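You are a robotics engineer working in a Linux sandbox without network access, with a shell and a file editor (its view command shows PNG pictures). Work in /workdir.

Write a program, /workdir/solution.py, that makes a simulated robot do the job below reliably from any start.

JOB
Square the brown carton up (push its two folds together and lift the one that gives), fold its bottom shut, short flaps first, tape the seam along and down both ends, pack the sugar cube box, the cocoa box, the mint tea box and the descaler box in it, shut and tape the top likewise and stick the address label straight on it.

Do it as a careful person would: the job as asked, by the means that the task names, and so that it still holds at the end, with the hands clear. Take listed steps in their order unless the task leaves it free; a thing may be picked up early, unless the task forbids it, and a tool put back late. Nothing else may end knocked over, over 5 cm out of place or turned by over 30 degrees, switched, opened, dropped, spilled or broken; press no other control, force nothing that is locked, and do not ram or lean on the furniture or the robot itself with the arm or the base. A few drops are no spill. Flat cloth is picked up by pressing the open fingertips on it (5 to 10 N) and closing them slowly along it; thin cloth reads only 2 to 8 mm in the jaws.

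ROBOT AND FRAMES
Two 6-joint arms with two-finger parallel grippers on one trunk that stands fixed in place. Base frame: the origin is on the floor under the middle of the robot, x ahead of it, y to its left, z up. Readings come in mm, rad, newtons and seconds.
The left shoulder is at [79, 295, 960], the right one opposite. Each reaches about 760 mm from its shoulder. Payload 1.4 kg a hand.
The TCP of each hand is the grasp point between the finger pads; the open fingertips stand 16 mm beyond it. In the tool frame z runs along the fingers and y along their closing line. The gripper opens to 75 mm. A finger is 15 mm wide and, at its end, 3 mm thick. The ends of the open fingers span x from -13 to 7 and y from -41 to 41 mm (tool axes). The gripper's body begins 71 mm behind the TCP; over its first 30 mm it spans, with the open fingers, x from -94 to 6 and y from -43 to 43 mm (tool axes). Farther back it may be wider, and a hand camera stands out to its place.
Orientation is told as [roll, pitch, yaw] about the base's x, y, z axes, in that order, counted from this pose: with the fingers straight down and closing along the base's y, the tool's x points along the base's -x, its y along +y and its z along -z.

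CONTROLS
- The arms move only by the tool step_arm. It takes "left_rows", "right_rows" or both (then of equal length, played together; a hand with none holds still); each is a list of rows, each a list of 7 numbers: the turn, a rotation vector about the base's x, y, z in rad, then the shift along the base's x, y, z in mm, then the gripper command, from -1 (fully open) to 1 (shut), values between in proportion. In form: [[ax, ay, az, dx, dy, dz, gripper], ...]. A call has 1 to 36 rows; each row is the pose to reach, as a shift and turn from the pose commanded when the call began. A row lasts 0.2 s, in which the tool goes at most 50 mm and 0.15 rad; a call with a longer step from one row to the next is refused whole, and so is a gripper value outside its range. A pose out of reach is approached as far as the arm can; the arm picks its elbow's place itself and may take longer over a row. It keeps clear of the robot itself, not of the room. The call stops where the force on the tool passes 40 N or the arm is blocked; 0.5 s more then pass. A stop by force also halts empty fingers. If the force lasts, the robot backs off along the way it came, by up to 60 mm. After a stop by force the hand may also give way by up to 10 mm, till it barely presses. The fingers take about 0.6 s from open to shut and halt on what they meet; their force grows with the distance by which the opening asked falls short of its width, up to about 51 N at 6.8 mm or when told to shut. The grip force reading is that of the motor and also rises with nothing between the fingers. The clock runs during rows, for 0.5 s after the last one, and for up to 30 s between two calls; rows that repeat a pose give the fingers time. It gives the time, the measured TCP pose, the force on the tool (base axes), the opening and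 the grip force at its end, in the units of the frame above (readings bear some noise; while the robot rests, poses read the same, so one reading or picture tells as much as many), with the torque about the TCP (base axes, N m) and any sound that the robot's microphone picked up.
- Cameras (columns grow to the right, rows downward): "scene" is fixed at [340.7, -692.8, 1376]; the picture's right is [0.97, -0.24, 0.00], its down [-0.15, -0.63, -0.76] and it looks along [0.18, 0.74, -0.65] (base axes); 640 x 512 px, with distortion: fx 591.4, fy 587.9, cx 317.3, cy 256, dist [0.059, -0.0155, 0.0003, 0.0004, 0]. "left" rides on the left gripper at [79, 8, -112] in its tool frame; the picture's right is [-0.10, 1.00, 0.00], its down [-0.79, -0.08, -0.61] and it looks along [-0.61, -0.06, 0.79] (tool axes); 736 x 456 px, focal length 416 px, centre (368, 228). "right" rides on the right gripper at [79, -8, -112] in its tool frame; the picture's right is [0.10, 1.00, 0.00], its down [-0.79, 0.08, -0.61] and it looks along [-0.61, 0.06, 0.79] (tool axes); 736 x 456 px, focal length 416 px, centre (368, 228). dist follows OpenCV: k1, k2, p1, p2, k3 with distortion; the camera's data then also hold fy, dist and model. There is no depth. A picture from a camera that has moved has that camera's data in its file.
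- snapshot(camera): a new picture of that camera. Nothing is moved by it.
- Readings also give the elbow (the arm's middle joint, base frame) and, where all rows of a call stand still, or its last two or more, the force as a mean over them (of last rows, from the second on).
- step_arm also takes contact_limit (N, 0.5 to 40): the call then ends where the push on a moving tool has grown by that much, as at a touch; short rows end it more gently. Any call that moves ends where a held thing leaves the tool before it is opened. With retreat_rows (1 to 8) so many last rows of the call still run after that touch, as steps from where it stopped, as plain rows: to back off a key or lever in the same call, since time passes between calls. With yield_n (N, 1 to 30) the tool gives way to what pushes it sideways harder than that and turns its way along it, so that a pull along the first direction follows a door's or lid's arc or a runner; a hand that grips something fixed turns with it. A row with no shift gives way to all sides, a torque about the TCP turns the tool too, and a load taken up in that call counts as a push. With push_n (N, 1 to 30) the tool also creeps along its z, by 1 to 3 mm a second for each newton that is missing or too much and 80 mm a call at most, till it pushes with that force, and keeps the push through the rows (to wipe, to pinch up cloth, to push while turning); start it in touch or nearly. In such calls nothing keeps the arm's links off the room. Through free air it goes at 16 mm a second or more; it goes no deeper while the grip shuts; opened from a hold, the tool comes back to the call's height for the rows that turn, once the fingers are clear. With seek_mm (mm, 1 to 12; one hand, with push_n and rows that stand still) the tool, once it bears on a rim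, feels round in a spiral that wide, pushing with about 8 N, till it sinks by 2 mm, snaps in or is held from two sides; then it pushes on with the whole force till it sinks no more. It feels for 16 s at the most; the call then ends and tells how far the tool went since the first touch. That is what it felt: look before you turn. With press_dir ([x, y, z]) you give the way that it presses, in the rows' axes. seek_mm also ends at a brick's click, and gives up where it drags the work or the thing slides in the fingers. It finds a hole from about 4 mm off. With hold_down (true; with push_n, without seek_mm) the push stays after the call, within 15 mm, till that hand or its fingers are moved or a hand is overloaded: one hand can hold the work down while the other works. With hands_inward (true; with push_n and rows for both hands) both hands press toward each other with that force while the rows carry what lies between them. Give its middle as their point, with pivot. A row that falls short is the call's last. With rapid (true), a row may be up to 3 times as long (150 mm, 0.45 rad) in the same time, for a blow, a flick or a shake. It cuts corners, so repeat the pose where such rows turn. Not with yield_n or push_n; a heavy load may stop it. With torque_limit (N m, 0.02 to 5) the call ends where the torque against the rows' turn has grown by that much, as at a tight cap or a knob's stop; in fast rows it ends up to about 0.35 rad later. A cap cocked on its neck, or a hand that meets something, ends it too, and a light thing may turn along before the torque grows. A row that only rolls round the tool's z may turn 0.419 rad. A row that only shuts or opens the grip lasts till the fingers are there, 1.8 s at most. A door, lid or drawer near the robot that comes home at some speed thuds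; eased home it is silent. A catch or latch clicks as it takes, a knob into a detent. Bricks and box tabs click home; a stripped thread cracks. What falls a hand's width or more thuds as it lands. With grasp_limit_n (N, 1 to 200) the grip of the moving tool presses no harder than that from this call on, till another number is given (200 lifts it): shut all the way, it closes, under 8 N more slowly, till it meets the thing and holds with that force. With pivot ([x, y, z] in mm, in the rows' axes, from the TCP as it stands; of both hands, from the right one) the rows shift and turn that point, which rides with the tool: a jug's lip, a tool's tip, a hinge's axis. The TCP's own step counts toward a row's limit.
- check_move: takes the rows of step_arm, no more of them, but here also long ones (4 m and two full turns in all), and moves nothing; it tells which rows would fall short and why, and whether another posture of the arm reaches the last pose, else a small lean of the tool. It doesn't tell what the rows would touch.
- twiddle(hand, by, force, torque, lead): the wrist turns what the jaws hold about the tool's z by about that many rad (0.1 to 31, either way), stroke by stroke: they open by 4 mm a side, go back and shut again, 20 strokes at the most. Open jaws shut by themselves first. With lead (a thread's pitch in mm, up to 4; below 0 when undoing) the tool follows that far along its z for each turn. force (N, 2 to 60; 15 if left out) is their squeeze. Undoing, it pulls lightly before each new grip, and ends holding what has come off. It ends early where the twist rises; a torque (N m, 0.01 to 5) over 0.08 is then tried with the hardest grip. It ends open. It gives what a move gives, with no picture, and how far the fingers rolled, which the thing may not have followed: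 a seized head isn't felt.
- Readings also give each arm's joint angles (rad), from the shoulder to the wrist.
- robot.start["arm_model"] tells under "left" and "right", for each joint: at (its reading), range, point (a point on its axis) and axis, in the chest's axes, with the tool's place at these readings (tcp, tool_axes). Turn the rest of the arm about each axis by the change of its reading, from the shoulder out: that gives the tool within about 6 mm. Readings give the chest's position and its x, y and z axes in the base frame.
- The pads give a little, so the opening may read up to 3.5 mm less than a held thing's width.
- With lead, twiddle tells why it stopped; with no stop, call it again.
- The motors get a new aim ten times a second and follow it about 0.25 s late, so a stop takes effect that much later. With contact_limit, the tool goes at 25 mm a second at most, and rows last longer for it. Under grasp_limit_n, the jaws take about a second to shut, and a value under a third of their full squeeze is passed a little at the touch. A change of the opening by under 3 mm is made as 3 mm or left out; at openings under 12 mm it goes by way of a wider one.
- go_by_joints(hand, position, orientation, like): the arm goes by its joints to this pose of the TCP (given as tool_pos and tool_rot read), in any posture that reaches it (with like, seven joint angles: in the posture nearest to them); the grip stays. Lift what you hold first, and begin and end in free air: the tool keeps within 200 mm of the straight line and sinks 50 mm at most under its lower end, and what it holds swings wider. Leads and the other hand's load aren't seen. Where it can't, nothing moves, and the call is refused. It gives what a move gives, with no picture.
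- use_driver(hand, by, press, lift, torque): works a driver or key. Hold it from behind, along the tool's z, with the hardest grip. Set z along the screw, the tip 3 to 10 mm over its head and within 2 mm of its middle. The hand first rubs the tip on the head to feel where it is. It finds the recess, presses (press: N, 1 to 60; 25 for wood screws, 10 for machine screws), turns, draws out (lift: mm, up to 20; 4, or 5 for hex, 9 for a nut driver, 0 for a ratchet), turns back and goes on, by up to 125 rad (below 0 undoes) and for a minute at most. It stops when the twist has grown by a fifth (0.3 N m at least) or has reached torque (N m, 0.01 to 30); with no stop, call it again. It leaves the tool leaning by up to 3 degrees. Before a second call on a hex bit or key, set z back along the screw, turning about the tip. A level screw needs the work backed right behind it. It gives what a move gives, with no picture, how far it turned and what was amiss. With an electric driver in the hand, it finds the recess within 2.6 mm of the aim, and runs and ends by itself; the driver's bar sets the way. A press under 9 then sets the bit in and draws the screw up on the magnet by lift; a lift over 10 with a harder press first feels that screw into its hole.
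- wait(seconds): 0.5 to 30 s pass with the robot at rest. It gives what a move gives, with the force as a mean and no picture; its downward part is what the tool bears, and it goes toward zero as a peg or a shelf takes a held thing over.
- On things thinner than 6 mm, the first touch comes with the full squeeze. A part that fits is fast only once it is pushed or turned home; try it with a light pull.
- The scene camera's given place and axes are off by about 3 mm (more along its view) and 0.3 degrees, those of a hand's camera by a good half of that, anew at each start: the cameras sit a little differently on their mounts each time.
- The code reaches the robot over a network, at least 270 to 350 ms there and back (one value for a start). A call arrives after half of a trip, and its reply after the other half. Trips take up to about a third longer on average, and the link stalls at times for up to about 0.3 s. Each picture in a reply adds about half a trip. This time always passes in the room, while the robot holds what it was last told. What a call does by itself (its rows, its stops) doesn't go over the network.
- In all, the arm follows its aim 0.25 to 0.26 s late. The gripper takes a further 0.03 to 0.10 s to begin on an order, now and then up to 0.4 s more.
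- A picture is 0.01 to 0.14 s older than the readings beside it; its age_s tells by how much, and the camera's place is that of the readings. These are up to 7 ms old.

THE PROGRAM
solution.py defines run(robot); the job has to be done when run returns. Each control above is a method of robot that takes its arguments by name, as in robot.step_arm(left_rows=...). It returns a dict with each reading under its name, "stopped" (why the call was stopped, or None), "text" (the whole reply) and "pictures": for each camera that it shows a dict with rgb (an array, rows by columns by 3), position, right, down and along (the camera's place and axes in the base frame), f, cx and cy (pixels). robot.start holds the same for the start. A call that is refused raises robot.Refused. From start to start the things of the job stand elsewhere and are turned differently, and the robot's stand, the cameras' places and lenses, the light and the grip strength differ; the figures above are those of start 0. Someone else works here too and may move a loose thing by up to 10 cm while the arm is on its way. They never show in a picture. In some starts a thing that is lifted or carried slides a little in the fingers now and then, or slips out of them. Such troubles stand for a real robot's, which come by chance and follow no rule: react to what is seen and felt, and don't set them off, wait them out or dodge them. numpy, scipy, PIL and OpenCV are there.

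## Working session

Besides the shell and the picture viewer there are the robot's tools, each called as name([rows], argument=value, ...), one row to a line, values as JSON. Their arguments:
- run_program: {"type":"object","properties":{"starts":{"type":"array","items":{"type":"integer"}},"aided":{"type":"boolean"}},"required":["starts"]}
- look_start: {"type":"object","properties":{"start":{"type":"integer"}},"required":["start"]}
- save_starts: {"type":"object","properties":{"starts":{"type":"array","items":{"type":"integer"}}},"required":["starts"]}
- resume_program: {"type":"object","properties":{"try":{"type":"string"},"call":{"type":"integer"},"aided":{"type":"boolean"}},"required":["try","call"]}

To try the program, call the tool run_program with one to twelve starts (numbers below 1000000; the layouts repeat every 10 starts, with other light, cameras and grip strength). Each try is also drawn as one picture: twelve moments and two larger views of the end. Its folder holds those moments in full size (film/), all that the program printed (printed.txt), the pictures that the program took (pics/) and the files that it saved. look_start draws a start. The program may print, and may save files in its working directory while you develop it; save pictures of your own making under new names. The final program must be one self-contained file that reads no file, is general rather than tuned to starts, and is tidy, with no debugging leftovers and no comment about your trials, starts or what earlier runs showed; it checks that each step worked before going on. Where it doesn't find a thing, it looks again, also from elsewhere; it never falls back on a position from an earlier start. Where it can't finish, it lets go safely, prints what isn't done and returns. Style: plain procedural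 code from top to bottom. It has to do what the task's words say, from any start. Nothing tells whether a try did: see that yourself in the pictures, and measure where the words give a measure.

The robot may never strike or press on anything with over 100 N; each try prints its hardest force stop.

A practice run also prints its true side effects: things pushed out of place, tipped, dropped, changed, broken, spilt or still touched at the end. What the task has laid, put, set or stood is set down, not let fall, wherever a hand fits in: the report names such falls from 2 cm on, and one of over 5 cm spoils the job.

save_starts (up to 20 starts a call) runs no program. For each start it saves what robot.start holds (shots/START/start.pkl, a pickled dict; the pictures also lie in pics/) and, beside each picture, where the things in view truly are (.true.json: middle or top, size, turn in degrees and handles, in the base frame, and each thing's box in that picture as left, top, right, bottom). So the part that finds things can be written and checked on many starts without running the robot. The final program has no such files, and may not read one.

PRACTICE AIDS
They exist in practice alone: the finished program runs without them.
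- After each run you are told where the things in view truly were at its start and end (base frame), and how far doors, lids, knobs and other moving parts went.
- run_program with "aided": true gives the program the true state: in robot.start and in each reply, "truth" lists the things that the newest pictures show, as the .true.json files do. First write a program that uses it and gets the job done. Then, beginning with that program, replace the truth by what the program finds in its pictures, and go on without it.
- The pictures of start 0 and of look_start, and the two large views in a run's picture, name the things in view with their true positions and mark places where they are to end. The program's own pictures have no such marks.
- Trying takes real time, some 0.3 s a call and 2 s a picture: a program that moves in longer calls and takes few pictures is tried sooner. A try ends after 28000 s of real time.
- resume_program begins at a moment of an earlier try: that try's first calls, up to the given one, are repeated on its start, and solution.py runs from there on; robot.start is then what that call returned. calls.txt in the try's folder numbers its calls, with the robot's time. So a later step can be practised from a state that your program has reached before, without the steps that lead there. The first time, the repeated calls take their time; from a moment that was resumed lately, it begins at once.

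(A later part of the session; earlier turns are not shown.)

```bash
cd /workdir && ls && cat exp_std.py && grep -n "trim" core.py steps.py main.py sight.py
```

```text
__pycache__
an.py
bak
big.py
brief.sh
build.py
core.py
core_v126.py
dev.py
dry.py
dryall.sh
e1.py
e2.py
ed.py
exp.py
exp_job.py
exp_std.py
final.py
final_v1.py
last.sh
lint.py
main.py
main_v126.py
maps.py
mk.sh
mont.py
old
op.py
op.sh
op2.py
op2.sh
pd.py
pics
pics.sh
probe_short.py
probe_short2.py
pv.py
rate.py
runner.py
runs
shots
sight.py
sight_v126.py
solution.py
start0
steps.py
steps_keep.py
steps_v126.py
steps_v171.py
t.py
t1.py
t2.py
t20.py
t21.py
t22.py
t23.py
t24.py
t25.py
t26.py
t27.py
t3.py
t4.py
t5.py
t6.py
t7.py
t8.py
t9.py
tc.py
tmp
tp.py
tr.sh
zoom.py
import glob
CASES={'110_start4*/st_1':2}; LAST=99; RETRY=1
def run(robot):
    DEV.keep=1; first=0; last=LAST
    try:
        if robot.start['clock']>5:
            found={p[14:-4]:v for k,v in CASES.items() for p in glob.glob('/workdir/runs/'+k+'.pkl')}
            def unlike(k):
                r=pickle.load(open('/workdir/runs/'+k+'.pkl','rb'))[1]['last']
                return abs(r['clock']-robot.start['clock'])/3+sum(norm(np.subtract(r[h+'_tool_pos'],robot.start[h+'_tool_pos'])) for h in SIDE)
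            case=min(found,key=unlike); load(robot,case); log('CASE',case,unlike(case)); first=int(case.split('_')[-1])+1; last=found[case]; hook(case)
        else: begin(Spy(robot))
        for i,(name,step,*args) in list(enumerate(JOB))[first:last+1]:
            DEV.stage=i; log('==',i,name,'%.0fs'%time.process_time(),time.strftime('%H:%M:%S'))
            if not RETRY: step(*args)
            elif not attempt(name,step,args): attempt('free the hands',free_hands,()); break
            save(str(i))
        log('== END',time.strftime('%H:%M:%S'))
    except Exception: log(traceback.format_exc(limit=-4))
    dump()
def hook(case): pass
core.py:160:    G.sent[h]=reading(h); G.q[h]=joints(h); G.aim[h]=here(h); G.lag[h]=np.zeros(6); G.trim[h]=np.zeros(6)
core.py:166:    return forward(h,np.clip(q+G.lag[h]+G.trim[h]+sag,LIMITS[:,0]+0.01,LIMITS[:,1]-0.01))
core.py:194:    G.sent[h]=M; G.lag[h]=np.zeros(6); G.trim[h]=np.zeros(6)
core.py:213:            G.trim[h]=np.clip(G.trim[h]+np.where(onward,error,error/2),-0.06,0.06); G.lag[h]=np.where(onward,G.lag[h],lag*0.6)
main.py:5:    G.sent,G.q,G.aim,G.lag,G.trim,G.park,G.things,G.held,G.load,G.weight=({} for _ in range(10))
main.py:28:        G.trim[h]=np.zeros(6); held=G.held[h]
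```

```bash
cd /workdir && cat main.py
```

```text
#### The job
def begin(robot):
    G.robot=robot; G.last=robot.start; G.errors={'left':np.zeros(18),'right':np.zeros(18),'scene':np.zeros(6)}
    G.sent,G.q,G.aim,G.lag,G.trim,G.park,G.things,G.held,G.load,G.weight=({} for _ in range(10))
    G.opening={h:75. for h in SIDE}; G.adrift=set(); G.heard=''
    G.gains={name:np.full(3,1/80) for name in('scene',*SIDE)}; G.carton=G.sought=None; G.outcomes=[]; G.rips=[0,0,0]; G.rise=8.8
    G.sizes={name:np.array(size,float) for name,(_,size) in BOXES.items()}
    for h in SIDE: forget_aim(h); release(h)
    p=snap('scene'); G.drawings=np.zeros_like(p['open']); choose_parking(p)
CLOSING=[('fold the far long flap',fold_long,1),('fold the near long flap',fold_long,-1),('turn the tape gun',turn_gun),('tape the seam',tape)]
JOB=[('calibrate',calibrate),('find the things',survey),('open the carton',open_folds),('square the carton',overbend),('turn the bottom up',tumble,False),('fold the short bottom flaps',fold_short,rad(152)),*CLOSING,
    ('lay the carton down',tumble,True),('stand the carton up',stand_up),('splay the short top flaps',splay),
    *[(f'pack the {name}',pack,name) for name in BOXES],('fold the short top flaps',fold_short,rad(132)),*CLOSING,('put the tape gun back',return_gun),('peel the label off',peel_label),('stick the label on',stick_label)]
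def give_way(*ways):
    """Shift the hands by the first of these ways that the arms can go."""
    for way in ways:
        try: move(10,**{h:toward(h,G.aim[h],d) for h,d in way.items()}); return
        except Trouble:
            for h in way: anchor(h)
def at_carton(h):
    """Whether a hand's fingertips are in the carton or among its upper flaps."""
    return G.carton and G.carton.skew>OPENED and not lying(G.carton) and all(abs(ap(inv(middle())@here(h),TIP))<[85,115,135])
def free_hands():
    """Stop pressing, let go of a flap, back off, and put back what the hands still hold."""
    for h in SIDE:
        if h in G.adrift: anchor(h)
        G.trim[h]=np.zeros(6); held=G.held[h]
        if held and held.name!='label' and width(h)<12: G.things[held.name]=held.source; G.sought=held.name; release(h)
    busy=[h for h in SIDE if abs(G.q[h]-G.park[h]).max()>0.01]
    if busy: give_way({h:miss(h) for h in busy})
    for h in busy:
        if not G.held[h] and G.opening[h]==0 and width(h)>1: grip(h,min(75,width(h)+14),grasp_limit_n=200)
        for _ in range(4):
            give_way({h:EZ*45 if G.held[h] else G.aim[h][:3,2]*-45},{h:EZ*45},{h:EX*30+EZ*30},{h:EZ*30-EX*30})
            if not at_carton(h): break
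    for h in SIDE:
        if G.held[h] and G.held[h].name!='label': lay(h,G.held[h].source)
    park(*sorted(SIDE,reverse=G.tries%2==0))
def recover():
    """After a step has gone wrong, look at everything anew and bring the carton back if it has been moved."""
    free_hands(); before=G.carton
    if not G.things: return
    see_carton(before,*G.outcomes); scene=snap('scene')
    for name in set(G.things)&{'label',*BOXES}:
        M=locate(name,[scene],G.things[name],*USUAL[name][1:])
        if M is not None: G.things[name]=M; compare(name)
    if G.sought in G.things: find(G.sought,scene); G.sought=None
    square=abs(G.carton.skew-PI/2)<0.2 and lying(G.carton)==lying(before) and abs(before.skew-PI/2)<0.2
    if square and not G.held['left'] and not alike(middle(),middle(before),30,0.2): slide(middle(before))
def attempt(name,step,arguments):
    """Try a step a few times, whatever it is that goes wrong. Tells whether it worked."""
    for G.tries in range(5):
        try:
            if G.tries: recover()
            step(*arguments); expect(); return True
        except Exception as trouble: print(f'Could not {name}: {trouble}.'); log('TROUBLE',trouble,[(fr.name,fr.lineno) for fr in traceback.extract_tb(trouble.__traceback__)][1:-1])
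    return False
def run(robot):
    begin(robot)
    for done,(name,step,*arguments) in enumerate(JOB):
        if attempt(name,step,arguments): continue
        attempt('free the hands',free_hands,()); print('Not done:',', '.join(name for name,*_ in JOB[done:])); return
    print('The carton is packed, taped and labelled.')
```

```bash
cd /workdir && sed -n 140,290p core.py
```

```text
    q=angles(h,M)
    if q is None or not np.any(force): return M
    offsets,strain=flex(h,M,force,point); return posed(h,q+offsets/max(1,strain))
def facing(heading,tilt,roll=0.):
    """Tool axes with the fingers tilted from straight down toward a heading."""
    return Rz(heading)@Ry(-tilt)@Rz(roll)@DOWN
def tip(place,R,point=TIP):
    """Tool pose that puts a point of the tool at a place."""
    return pose(place-R@point,R)
def touch(place,normal,R):
    """Tool pose whose shut fingertips just reach a surface."""
    m=abs(R.T@normal); return tip(place+normal*(m[0]*10+m[1]*3.3),R)
def reading(h): return pose(G.last[h+'_tool_pos'],Rotation.from_euler('xyz',G.last[h+'_tool_rot']).as_matrix()@DOWN)
def joints(h): return np.delete(G.last[h+'_joint angles'],2)
def here(h): return posed(h,joints(h))
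def width(h): return G.last[h+'_gripper_width']

#### Moving
def forget_aim(h):
    """Take the arm's present pose for its aim."""
    G.sent[h]=reading(h); G.q[h]=joints(h); G.aim[h]=here(h); G.lag[h]=np.zeros(6); G.trim[h]=np.zeros(6)
def command(h,M):
    """The pose to send so that the tool truly gets to M, against joint friction and its load."""
    q=angles(h,M); require(q is not None,f'a pose is out of reach of the {h} arm')
    G.lag[h]=np.clip(G.lag[h]+4*(q-G.q[h]),-FRICTION,FRICTION); G.q[h]=q
    weight,centre=G.weight[h]; sag=jacobian(h,q,centre)[2]*weight/STIFFNESS if weight else 0
    return forward(h,np.clip(q+G.lag[h]+G.trim[h]+sag,LIMITS[:,0]+0.01,LIMITS[:,1]-0.01))
def steps(A,B,stride,turn): return max(1,int(np.ceil(max(np.divide(apart(A,B),(stride,turn))))))
def play(paths,openings={},**options):
    """Send the hands through these poses, one a row, with these openings."""
    rows={h:[] for h in paths}; sent=dict(G.sent); count=len(next(iter(paths.values())))
    widths={h:np.broadcast_to(openings.get(h,G.opening[h]),count) for h in paths}
    for i in range(count):
        new={h:command(h,path[i]) for h,path in paths.items()}; n=max(steps(sent[h],new[h],48,0.145) for h in paths)
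        for h in paths:
            rows[h]+=[(blend(sent[h],new[h],(j+1)/n),widths[h][i]) for j in range(n)]; G.aim[h]=paths[h][i]
        sent.update(new)
    for i in range(0,len(next(iter(rows.values()))),36):
        call={}
        for h in paths:
            A=G.sent[h]; part=rows[h][i:i+36]; G.sent[h],G.opening[h]=part[-1]
            call[h+'_rows']=[np.r_[rotvec(M[:3,:3]@A[:3,:3].T),M[:3,3]-A[:3,3],1-w/37.5].round(5).tolist() for M,w in part]
        G.last=G.robot.step_arm(**call,**options); G.heard+=G.last['text'].partition('heard:')[2].partition('\n')[0]
        if G.last['stopped'] or 'out of reach' in G.last['text']:
            for h in paths: forget_aim(h); G.adrift.add(h)
            raise Trouble(f"a move was cut short ({G.last['stopped'] or 'out of reach'})")
def listen():
    """The sounds that have been heard since this was last asked."""
    sounds,G.heard=G.heard,''; return sounds
def anchor(h):
    """Make the arm's aim known again after a move that was cut short."""
    M=forward(h,G.q[h]); turn=Rotation.from_matrix(M[:3,:3]@DOWN).as_euler('xyz'); G.adrift.discard(h)
    try: G.last=G.robot.go_by_joints(hand=h,position=M[:3,3].tolist(),orientation=turn.tolist())
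    except G.robot.Refused: return
    G.sent[h]=M; G.lag[h]=np.zeros(6); G.trim[h]=np.zeros(6)
def move(stride,turn=None,hold=0,openings={},**goals):
    """Go straight through a pose or a list of poses for each hand, by at most stride and turn a row."""
    goals={h:[G.aim[h]]+(way if isinstance(way,list) else [way]) for h,way in goals.items()}
    paths={h:[] for h in goals}; turn=turn or min(0.13,stride*0.005)
    for k in range(1,len(next(iter(goals.values())))):
        n=max(steps(way[k-1],way[k],stride,turn) for way in goals.values())
        for h,way in goals.items(): paths[h]+=[blend(way[k-1],way[k],(i+1)/n) for i in range(n)]
    play({h:path+path[-1:]*hold for h,path in paths.items()},openings)
def miss(h,point=TIP):
    """From where a point of the tool should be to where it is."""
    return ap(here(h),point)-ap(G.aim[h],point)
def settle(*hands,within=1.5,point=TIP):
    """In free air, take out what the hands are off their aims."""
    for _ in range(3):
        off=[h for h in hands if norm(miss(h,point))>within or apart(here(h),G.aim[h])[1]>within*0.012]
        if not off: return
        for h in off:
            error=G.q[h]-joints(h); lag=np.where(abs(error)>0.003,np.sign(error)*FRICTION,G.lag[h]); onward=lag*G.lag[h]>0
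            G.trim[h]=np.clip(G.trim[h]+np.where(onward,error,error/2),-0.06,0.06); G.lag[h]=np.where(onward,G.lag[h],lag*0.6)
        play({h:[G.aim[h]]*2 for h in off})
def grip(h,opening,**options):
    try: play({h:[G.aim[h]]*5},{h:opening},**options)
    except Trouble: anchor(h); play({h:[G.aim[h]]*5},{h:opening},**options)
def wait(seconds): G.last=G.robot.wait(seconds=seconds)

#### Keeping clear
FINGER=np.array([(7,0,16),(-13,0,16),(7,3.5,16),(-13,3.5,16),(7,0,-71),(7,23,-62),(7,23,-71),(7,6,-8),(-62,0,-48),(-62,0,-71),(-62,23,-62),(-62,23,-71)],float)
HAND_BALLS=np.array([(-3,0,0,12),(-22,0,-42,36),(-44,0,-85,62),(-44,0,-150,38),(-44,0,-205,42),(80,0,-114,28),(30,0,-158,14)],float)
def hand_parts(w):
    """Convex pieces of a hand that is open by w: fingers, their slides, body, motor, camera, bracket and wrist."""
    parts=[FINGER*[1,s,1]+[0,s*w/2,0] for s in(1,-1)]
    for s in(1,-1): parts+=[block((-96,s*w/2,-72),(-36,s*(w/2+24),-50)),block((-36,s*(w/2+23),-80),(8,s*(w/2-39),-62))]
    parts+=[block((-94,-43,-101),(6,43,-71)),block((-76,-32,-240),(-12,32,-100)),block((62,-24,-132),(98,24,-96))]
    return parts+[slab(np.array([-12,-6,-198]),(82,0,65),(0,12,0),(0,0,16)),block((-84,-45,-290),(-4,45,-200))]
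@lru_cache(None)
def hand_planes(w): return [np.unique(ConvexHull(part).equations.round(4),axis=0) for part in hand_parts(w)]
def hand_gaps(M,w,points):
    """How far each point is from a hand, up to 99."""
    local=ap(inv(M),points); gaps=np.full(len(points),99.); near=np.flatnonzero((abs(local-[0,0,-135])<[150,110,205]).all(1))
    for planes in hand_planes(round(w)): gaps[near]=np.minimum(gaps[near],(local[near]@planes[:,:3].T+planes[:,3]).max(1))
    return gaps
def hand_height(M,w):
    """Height over the table of a hand's lowest part, the fingers aside."""
    return ap(M,np.concatenate(hand_parts(w)[2:]))[:,2].min()-TABLE
def carried(h,M): return np.c_[ap(M,G.load[h][:,:3]),G.load[h][:,3]]
def links(h,q):
    """Balls (centre, radius) round the links of an arm."""
    at=chain(h,q)[1]; centres=[a+(b-a)*t for a,b,n in zip(at,at[1:],(5,5,1,1)) for t in np.arange(1,n+1)/n]
    return np.c_[centres,(40,40,40,40,56,40,40,40,40,40,42,36)]
def balls_gap(a,b): return (cdist(a[:,:3],b[:,:3])-a[:,3:]-b[:,3]).min()
def arm_balls(h,q,w):
    M=posed(h,q); hand=np.c_[ap(M,HAND_BALLS[:,:3]),HAND_BALLS[:,3]]; hand[:2,3]+=w/2
    return np.r_[hand,links(h,q),carried(h,M)]
def obstacles():
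    """Points of all that the arms must keep clear of, and where each thing's points begin."""
    groups=[cloud(solids(name),15) for name in G.things]+[cloud([block((x-29,-y,z-100),(x-25,y,z-25)) for x,y,z in TRUNK],25)]
    if G.carton: groups.append(cloud(panels(G.carton)))
    return np.concatenate(groups),np.cumsum([0]+[len(g) for g in groups[:-1]])
def clearances(h,q,w,things):
    """Distances of an arm and its load from each thing, from the table and from the other arm."""
    points,first=things; M=posed(h,q); load=carried(h,M); balls=np.r_[links(h,q),load]
    gaps=np.minimum((cdist(points,balls[:,:3])-balls[:,3]).min(1),hand_gaps(M,w,points))
    height=(load[:,2]-load[:,3]-TABLE+5).min(initial=hand_height(M,w))
    own=arm_balls(h,q,w); other=arm_balls(OTHER[h],G.q[OTHER[h]],width(OTHER[h]))
    return np.r_[np.minimum.reduceat(gaps,first),height,balls_gap(own,other)]
def route(h,goal,w):
    """Joint angles to pass through on the way to a pose, by a lazy search over lifted and backed-off postures."""
    things=obstacles(); ends=[G.q[h],angles(h,goal)]; given=[clearances(h,q,w,things) for q in ends]
    def lack(q):
        """By how much a posture comes too near to something; near the ends of the way, their own gaps must do."""
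        need=np.minimum(28,np.min([gaps+50*abs(q-end).max() for gaps,end in zip(given,ends)],0))-3
        return (need-clearances(h,q,w,things)).max()
    def toll(a,b):
        worst=0.
        for q in np.linspace(a,b,int(abs(a-b).max()/0.04)+2)[1:]:
            worst=max(worst,lack(q))
            if worst>25: return 100.
        return (worst/7)**2
    if toll(*ends)<0.05: return np.array(ends)
    random=np.random.default_rng(G.tries); stops=[]
    for t,up in product((0.25,0.5,0.75),(60,120,190)): stops+=[shift(M,EZ*up) for M in(blend(G.aim[h],goal,t),posed(h,ends[0]*(1-t)+ends[1]*t))]
    for M in(G.aim[h],goal):
        inward=unit((shoulder(h)-M[:3,3])*[1,1,0])
        for back,up,near in((40,0,0),(90,0,0),(0,50,0),(0,110,0),(0,180,0),(50,60,0),(80,130,0),(0,80,60),(0,160,80)):
            stops.append(shift(M,-M[:3,2]*back+EZ*up+inward*near))
    for _ in range(70):
        place=random.uniform([250,-80,930],[520,420,1130])*[1,SIDE[h],1]
        stops.append(pose(place,facing(*random.uniform([-1.2,0,-1.2],[0.4,1.2,1.2])*[SIDE[h],1,1])))
    nodes=np.array(ends+[q for q in(angles(h,M) for M in stops if room(h,M)>0.06) if lack(q)<3])
    cost=cdist(nodes,nodes,'chebyshev')+0.05; known=np.zeros(cost.shape,bool)
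    while True:
        onward=dijkstra(cost+1e3*~known*(known.sum()>700),indices=1,return_predecessors=True)[1]; way=[0]
        while way[-1]!=1: way.append(onward[way[-1]])
        new=[edge for edge in zip(way,way[1:]) if not known[edge]]
        if not new: break
        i,j=new[-1 if 1 in new[-1] else 0]; known[i,j]=known[j,i]=True; cost[i,j]=cost[j,i]=cost[i,j]+toll(nodes[i],nodes[j])
```

```bash
cd /workdir && grep -n "^def \|^####" steps.py && awk '/^#### Taping/,/^#### Packing/' steps.py
```

```text
2:#### Choosing places and postures
3:def best(options,ratings):
17:def surroundings(*spared):
20:def reachable(h,*poses):
22:def fitness(h,w,poses,points):
26:def spaced(slabs,points,gap=15): return(slab_gap(points,[s])/gap for s in slabs)
27:def places(x,y,z,headings):
32:def ways(stages):
35:def expect(*states):
38:def hold(h,name,grasp,balls):
41:def release(h):
43:def lay(h,place):
48:def review(*states):
52:#### Squaring the carton up
55:def pin_pose(C,y,z): return tip(ap(C,[30,y,z]),facing(azimuth(C[:3,1])-0.3,0.85,-PI/2))
56:def bend_pose(C,skew,lean,force=0.):
61:def square_place():
76:def fold_pose(h,C,u,z,lean,inward=0.,down=0.):
83:def fold_lean(h,points,*parts):
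90:def fold_leans(C,goal,points):
94:def take_folds(goal):
118:def check_folds(least):
122:def leave_folds(goal):
125:def skid_spot(h,M): return ap(M,[0,SIDE[h]*95,0])*[1,1,0]+EZ*(TABLE+3*CARD)
126:def skid_pose(h,M,z=0.,force=(0,0,0)): return press(h,tip(skid_spot(h,M)+EZ*z,facing(-0.6*SIDE[h],0.5),NAIL),force,NAIL)
127:def skid(M,N):
134:def lift_fold(goal,force):
148:def open_folds():
161:def overbend():
179:#### Moving the carton
181:def shove_point(h,half=108):
184:def shove_pose(h,M,posture,force=0.,off=0.,half=108):
187:def shove_reach(h,M,postures=SHOVE_POSTURES):
189:def shove_postures(h,M,N,half):
200:def shove(M,N,half=108):
208:def turn_back(M):
212:def drag(M,N):
225:def slide(N,slack=1.):
237:def station(options,ratings):
246:def clamp_pose(h,M,turned,grab,out=0.,force=0.):
251:def tumble_way(M,N):
260:def tumble(to_lie):
282:def stand_pose(M,N,t,back=0.):
286:def stand_fitness(M,N,points):
289:def stand_up():
301:def pinch_card(h):
304:#### Folding the flaps
305:def short_flap_pose(h,M,R,angle,force=0.,off=0.,radius=60,face=1):
309:def splay_pose(h,M,lean,out,force=0.,off=0.,radius=64):
314:def splay_fitness(h,M,lean,points): return fitness(h,0,(splay_pose(h,M,lean,*at) for at in((0,0,16,100),(0.5,3),(1.2,4),(SPLAY[h],4.5))),points)
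315:def splay_leans(M,points):
324:def splay():
336:def fold_postures(h,M,keys):
352:def fold_short(farthest):
370:def roll_pose(M,side,angle,back=0.,force=0.):
374:def keep_pose(M,z,force=0.): return press('right',tip(ap(M,[-24,0,z]),M[:3,:3]@facing(0,0.4),NAIL),-EZ*force)
375:def fold_long(side):
392:#### Taping
395:def carry_grasp(tilt=35): return pose([-190-tilt*0.186,32.5,-7],Ry(-rad(tilt))@DOWN)
396:def rolled(grasp,roll):
399:def take_gun(grasp,roll=0.):
405:def gun_fitness(place,grasps,points): return fitness('right',50,(shift(place@grasp,EZ*z) for grasp in grasps for z in(0,70)),points)
406:def carry_gun(place):
415:def turn_gun():
423:def return_gun():
428:def gun_pose(M,y,z,lean):
432:def roller_pose(M,grasp,y,z,lean,force=(0,0)): return press('right',gun_pose(M,y,z,lean)@grasp,M[:3,:3]@np.r_[0,force],inv(grasp)[:3,3])
433:def straddle_pose(M,y,z,force=0.): return press('left',tip(ap(M,[0,y,z]),M[:3,:3]@facing(-PI/2,0.55),NAIL),-EZ*force)
434:def aside_pose(M): return toward('left',tip(ap(M,[100,30,100]),facing(-PI/2,1.1)),M[:3,0]*40)
435:def steady_pose(M,z,force=0.): return press('left',tip(ap(M,[55,-8,z]),facing(-1.6,1.28)),-EZ*force)
436:def steady(M):
441:def gun_gap(P,guns):
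447:def place_for_taping():
460:def sight_gun():
467:def straddle(M):
473:def run_gun():
520:def far_tail():
526:def tape():
535:#### Packing
538:def box_grasp(name):
540:def stow_pose(M,name,x,y,z,lean=0.):
544:def stow_way(name):
547:def pack_places(c):
557:def grasp_fitness(name,P,points): return fitness('left',G.sizes[name][1]+16,(P@pose([0,0,-back]) for back in(0,25,50)),points)
558:def arrive(h,**options):
562:def take_box(name,grasp):
570:def make_way(poses,w):
576:def draw_box(name):
587:def spare_grasp(name):
593:def free_box(name):
601:def pack(name):
616:#### The label
618:def label_pose(M,height,force=0.):
622:def dab_pose(M,x,y,height,force=0.): return press('right',tip(ap(M,[x,y,52.1+height]),M[:3,:3]@facing(0.4,0.6),NAIL),-EZ*force)
623:def peel_label():
631:def stick_label():
#### Taping
# The hand's pose in the gun's frame: for taping, and turned about for carrying it.
TAPE_GRASP=pose([-190,32.5,-7],DOWN@Rz(PI))
def carry_grasp(tilt=35): return pose([-190-tilt*0.186,32.5,-7],Ry(-rad(tilt))@DOWN)
def rolled(grasp,roll):
    """A grasp turned about the handle, to reach farther out. The gun turns with it as the fingers shut."""
    return pose([0,32.5,0],Rx(roll))@pose([0,-32.5,0])@grasp@pose([0,0,-16*abs(roll)])
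def take_gun(grasp,roll=0.):
    inspect('tape gun','right',[-165,45,0],330)
    P=G.things['tape gun']@rolled(grasp,roll); travel({'right':50},right=shift(P,EZ*70))
    move(15,right=shift(P,EZ*12)); settle('right'); move(5,right=P); settle('right'); grip('right',0)
    require(17<width('right')<27,'the fingers did not get the handle')
    hold('right','tape gun',grasp,GUN_BALLS); G.weight['right']=(4.5,ap(inv(grasp),[-125,50,0])); move(8,right=shift(P,EZ*40))
def gun_fitness(place,grasps,points): return fitness('right',50,(shift(place@grasp,EZ*z) for grasp in grasps for z in(0,70)),points)
def carry_gun(place):
    """Take the gun to a place by a grasp that is within reach at both ends, or else halfway there."""
    points=np.r_[surroundings('tape gun'),cloud(panels(G.carton))]; source=G.things['tape gun']
    ways=list(product((0,0.15,-0.15,0.3,-0.3,0.45,-0.45),[carry_grasp(tilt) for tilt in(35,20,50,5)]+[TAPE_GRASP]))
    def ratings(way):
        roll,grasp=way
        for A,held in((source,rolled(grasp,roll)),(place,grasp)): yield from(2*rating for rating in gun_fitness(A,[held],points))
    if min(ratings(best(ways,ratings)))<-5: place=blend(source,place,0.5)
    roll,grasp=best(ways,ratings); log('  carry',roll,grasp[:3,2]); take_gun(grasp,roll); lay('right',place)
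def turn_gun():
    """Lay the gun so that it can be taken for taping."""
    home=G.homes['tape gun']; points=surroundings('tape gun'); others=np.r_[points,cloud(panels(G.carton))]
    if min(gun_fitness(G.things['tape gun'],[TAPE_GRASP],points))>0.5: return
    options=sorted(product(range(0,-101,-20),[-25],rad(range(20,81,6))),key=lambda x: 60*x[2]-x[0])
    def ratings(place):
        yield from gun_fitness(place,(TAPE_GRASP,carry_grasp()),points); yield from spaced(ap(place,GUN_SOLIDS),others,50)
    carry_gun(best((slid(home,*x,HUB) for x in options),ratings))
def return_gun():
    home=G.homes['tape gun']
    if alike(G.things['tape gun'],home,15,0.1): return
    carry_gun(home); park(); find('tape gun')
    require(alike(G.things['tape gun'],home,25,0.17),'the tape gun is not back in its place')
def gun_pose(M,y,z,lean):
    """The gun with its roller at (y, z) over the carton's seam and its handle leaning toward the left end."""
    x=-EZ*np.cos(lean)-EY*np.sin(lean); up=EZ*np.sin(lean)-EY*np.cos(lean)
    return M@pose([0,y,z],np.c_[x,up,np.cross(x,up)])
def roller_pose(M,grasp,y,z,lean,force=(0,0)): return press('right',gun_pose(M,y,z,lean)@grasp,M[:3,:3]@np.r_[0,force],inv(grasp)[:3,3])
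def straddle_pose(M,y,z,force=0.): return press('left',tip(ap(M,[0,y,z]),M[:3,:3]@facing(-PI/2,0.55),NAIL),-EZ*force)
def aside_pose(M): return toward('left',tip(ap(M,[100,30,100]),facing(-PI/2,1.1)),M[:3,0]*40)
def steady_pose(M,z,force=0.): return press('left',tip(ap(M,[55,-8,z]),facing(-1.6,1.28)),-EZ*force)
def steady(M):
    """Bear down on the carton: harder while it is empty, and less hard where the arm counts that as being blocked."""
    for force in np.array([1,0.8,0.6])*(12 if on_flaps() else 8):
        try: move(8,hold=1,left=[steady_pose(M,58),steady_pose(M,58,force)]); return
        except Trouble: continue
def gun_gap(P,guns):
    """Least distance from the left arm, with its hand at P, to the gun in any of these poses."""
    if room('left',P)<0: return -99.
    return min(balls_gap(links('left',angles('left',P)),np.c_[ap(gun,GUN_BALLS[:,:3]),GUN_BALLS[:,3]]) for gun in guns)
# How far the gun leans at the far edge, and on the far end, where its blade must stay off the wall.
GUN_LEAN,WALL_LEAN=rad(57),rad(62)
def place_for_taping():
    """Bring the carton to where the long flaps can be rolled down and the seam taped."""
    points=surroundings(); others=surroundings('tape gun')
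    def ratings(M):
        yield reachable('right',roller_pose(M,TAPE_GRASP,121,1,WALL_LEAN,(-5,0)))*3
        yield reachable('left',steady_pose(M,58,12)); yield (gun_gap(steady_pose(M,58),[gun_pose(M,y,58,GUN_LEAN) for y in(92,123)])-12-4*G.tries)/24
        if on_flaps(): yield shove_reach('right',M,[(1.2,0.7),(1.2,0.9),(1.2,1.15)])
        guns=[gun_pose(M,*at) for at in((-150,16,0),(-119,6,0),(-100,64,0),(92,64,GUN_LEAN),(121,1,GUN_LEAN),(139,1,rad(30)))]
        yield from fitness('right',22,[P@TAPE_GRASP for P in guns]+[keep_pose(M,90)],others)
        yield from fitness('left',40,[steady_pose(M,52),aside_pose(M),straddle_pose(M,45,118),straddle_pose(M,45,52,13)],points)
        yield from fitness('left',40,(roll_pose(M,side,a,back) for side in(1,-1) for a,back in((0,50),(0,0),(rad(78),0),(rad(47),60))),points)
        yield from spaced(panels(placed(M)),points); yield from spaced([part for P in guns for part in ap(P,GUN_SOLIDS)],others,12)
    station(places(505,-100,middle()[2,3],[145,140,135,150,130]),ratings)
def sight_gun():
    """The grasp by which the right hand truly holds the gun, from where the left camera sees the tape over its roller."""
    grasp=G.held['right'].grasp; p=snap('left'); p['open']=arm_shadow(p,'left',joints('left'))==0; p=without(p,panels(G.carton))
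    across=np.arange(-60,61); pixels=project(p,ap(here('right')@inv(grasp),[[(x,-10,z) for z in across] for x in range(-60,1,4)]))
    profile=(lookup(p['open'],pixels)*(lookup(coloured(p,'tape'),pixels)-0.5)).mean(0); score=np.convolve(profile,np.ones(49),'same')
    aside=across[score.argmax()]; log('  gun aside',aside,'score %.1f'%score.max())
    require(score.max()>5 and abs(aside-4)<22,'the tape gun has slid in the fingers'); return shift(grasp,-EZ*aside)
def straddle(M):
    """Hold both long flaps down with the left hand, one under each finger."""
    settle('left'); move(10,left=straddle_pose(M,45,100)); settle('left')
    for z,force,opening in((88,1,72),(78,4,64),(68,7,54),(60,9,45),(54,11,38),(52,13,34)): move(8,openings={'left':opening},left=straddle_pose(M,45,z,force))
    see_carton(G.outcomes[0],retreat=False); x,_,z=ap(inv(middle())@here('left'),NAIL); log('  straddle',x,z)
    require(abs(x)<17 and z<60,'the fingers do not hold both long flaps down')
def run_gun():
    """Hold the long flaps down, run the gun up one end, along the seam and down the other end, and cut."""
    M=middle(); grasp=G.held['right'].grasp; push=5; down=8; tail=6; line=steer=0.
    def roller(*at): return roller_pose(shift(M,M[:3,0]*(line+steer)),grasp,*at)
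    def found(): return ap(inv(M)@here('right'),inv(grasp)[:3,3])
    def roll(stride,*stages):
        """Take the roller through these stages, steer it back toward its line, and tell where it has got to."""
        nonlocal steer
        move(stride,0.04,1,right=[roller(*at) for at in stages]); steer=np.clip(steer+0.6*(line-found()[0]),-15,15); log('  roll',found(),round(steer))
        return found()[1:]
    def round_edge(start,lean,depth):
        """Feel the roller on round an edge until it is this deep under the face that it leaves, whose angle from upright is start."""
        def normal(a): return np.array([np.sin(a),np.cos(a)])
        place=first=found()[1:]; lead=6
        for _ in range(18):
            sunk=(first-place)@normal(start)
            if sunk>depth: return place
            a=start+np.arccos(np.clip(1-(sunk-1)/17,0,1)); onward=normal(a+PI/2)
            force=0.5*onward-3.5*normal(min(a+0.3*(sunk>3),start+PI/2)); before=place; place=roll(8,(*(place+lead*onward),lean,force))
            lead=lead+4 if(place-before)@onward<2.5 else 6
        raise Trouble('the roller does not go round an edge')
    expect(folded(upper_flaps(G.carton),SHUT),G.carton)
    travel({'left':75},right=toward('right',roller(-140,60,0),EZ*45),left=straddle_pose(M,45,118)); grasp=sight_gun()
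    move(15,right=[roller(-150,z,0) for z in(60,tail+10)]); confirm_carton(); straddle(M); M=middle(); listen()
    # The tape rips off its roll as long as it is being laid, and snaps where it parts.
    for line,force in((0,push),(0,6.5),(11,6),(-11,6)):
        steer=0.; move(10,right=roller(-128,tail,0)); settle('right',point=inv(grasp)[:3,3])
        roll(4,(-119,tail,0),*[(-119,tail,0,(force,0))]*2); log('  touch',found())
        if 'rip' in listen(): break
    else: raise Trouble('the tape does not catch on the carton')
    roll(4,(-119,42,0,(push,0))); top=round_edge(-PI/2,0,20)[1]; sounds=[listen()]
    for y in(-70,-40,-10): roll(5,(y,top,0,(0,-down)))
    # The tape now holds the flaps. The left hand makes way, and steadies the carton from behind the gun.
    move(10,left=[straddle_pose(M,45,50,4),straddle_pose(M,45,52),straddle_pose(M,60,85)]); travel({'left':0},left=aside_pose(M))
    for part in np.linspace(0,1,13)[1:].reshape(3,4): roll(5,*[(95*t-10,top,GUN_LEAN*t,(0,-down)) for t in part])
    roll(5,(92,top,GUN_LEAN,(0,-push))); move(12,left=[steady_pose(M,z) for z in(90,64)]); settle('left'); steady(M)
    round_edge(0,GUN_LEAN,4); sounds.append(listen()); log('  far')
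    roll(5,(122,35,WALL_LEAN)); aim=14; y,z=roll(4,(119,31,WALL_LEAN,(-push,0)),(119,aim,WALL_LEAN,(-push,0)))
    for _ in range(4):
        if z<2 or 'snap' in G.heard: break
        aim-=min(z,10); y,z=roll(4,(119,aim,WALL_LEAN,(-push,0)))
    log('  down',y,z)
    for lean in rad([50,43,36,29,22]):
        if 'snap' not in G.heard: roll(4,(y+max(0,rad(42)-lean)*26,z,lean,(-3,0)))
    sounds.append(listen().partition('snap')[0]); log('  sounds',sounds)
    G.rips=[0 if 'snap' in sound else sound.count('rip') for sound in sounds]
    move(6,right=roller(y+18,z,rad(30))); move(12,left=[steady_pose(M,z) for z in(58,85)]); park('left'); move(12,right=roller(y+25,z+90,rad(30)))
def far_tail():
    """How far the left camera sees the tape go down the carton's far end."""
    M=middle(); p=overlook('left',ap(M,[0,108,20]),230,0,0.7); park()
    if p is None: return 0
    strips=[share(p,'tape',[ap(M,block((-12,108,z),(12,108.2,z+4)))]) for z in range(44,-30,-4)]; log('  tail',np.array(strips))
    return 4+4*np.argmin(np.greater([*strips,0],0.4))
def tape():
    """Tape the seam at the upper end of the carton, and see that the tape lies on it."""
    if not any(G.rips):
        turn_gun(); place_for_taping(); take_gun(TAPE_GRASP); run_gun(); lay('right',G.held['right'].source)
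    review(folded(upper_flaps(G.carton),SHUT)); scene=snap('scene'); (near,along,far),G.rips=G.rips,[0,0,0]
    seam=[share(scene,'tape',[ap(middle(),block((-12,y,52),(12,y+15,52.2)))]) for y in range(-97,90,15)]; log('  seam',np.array(seam))
    require(near and along>5,'the tape did not run off in one piece'); require(min(seam)>0.3,'the tape does not cover the seam')
    require(far>1 or far and far_tail()>30,'the tape does not go down the far end')

#### Packing
```

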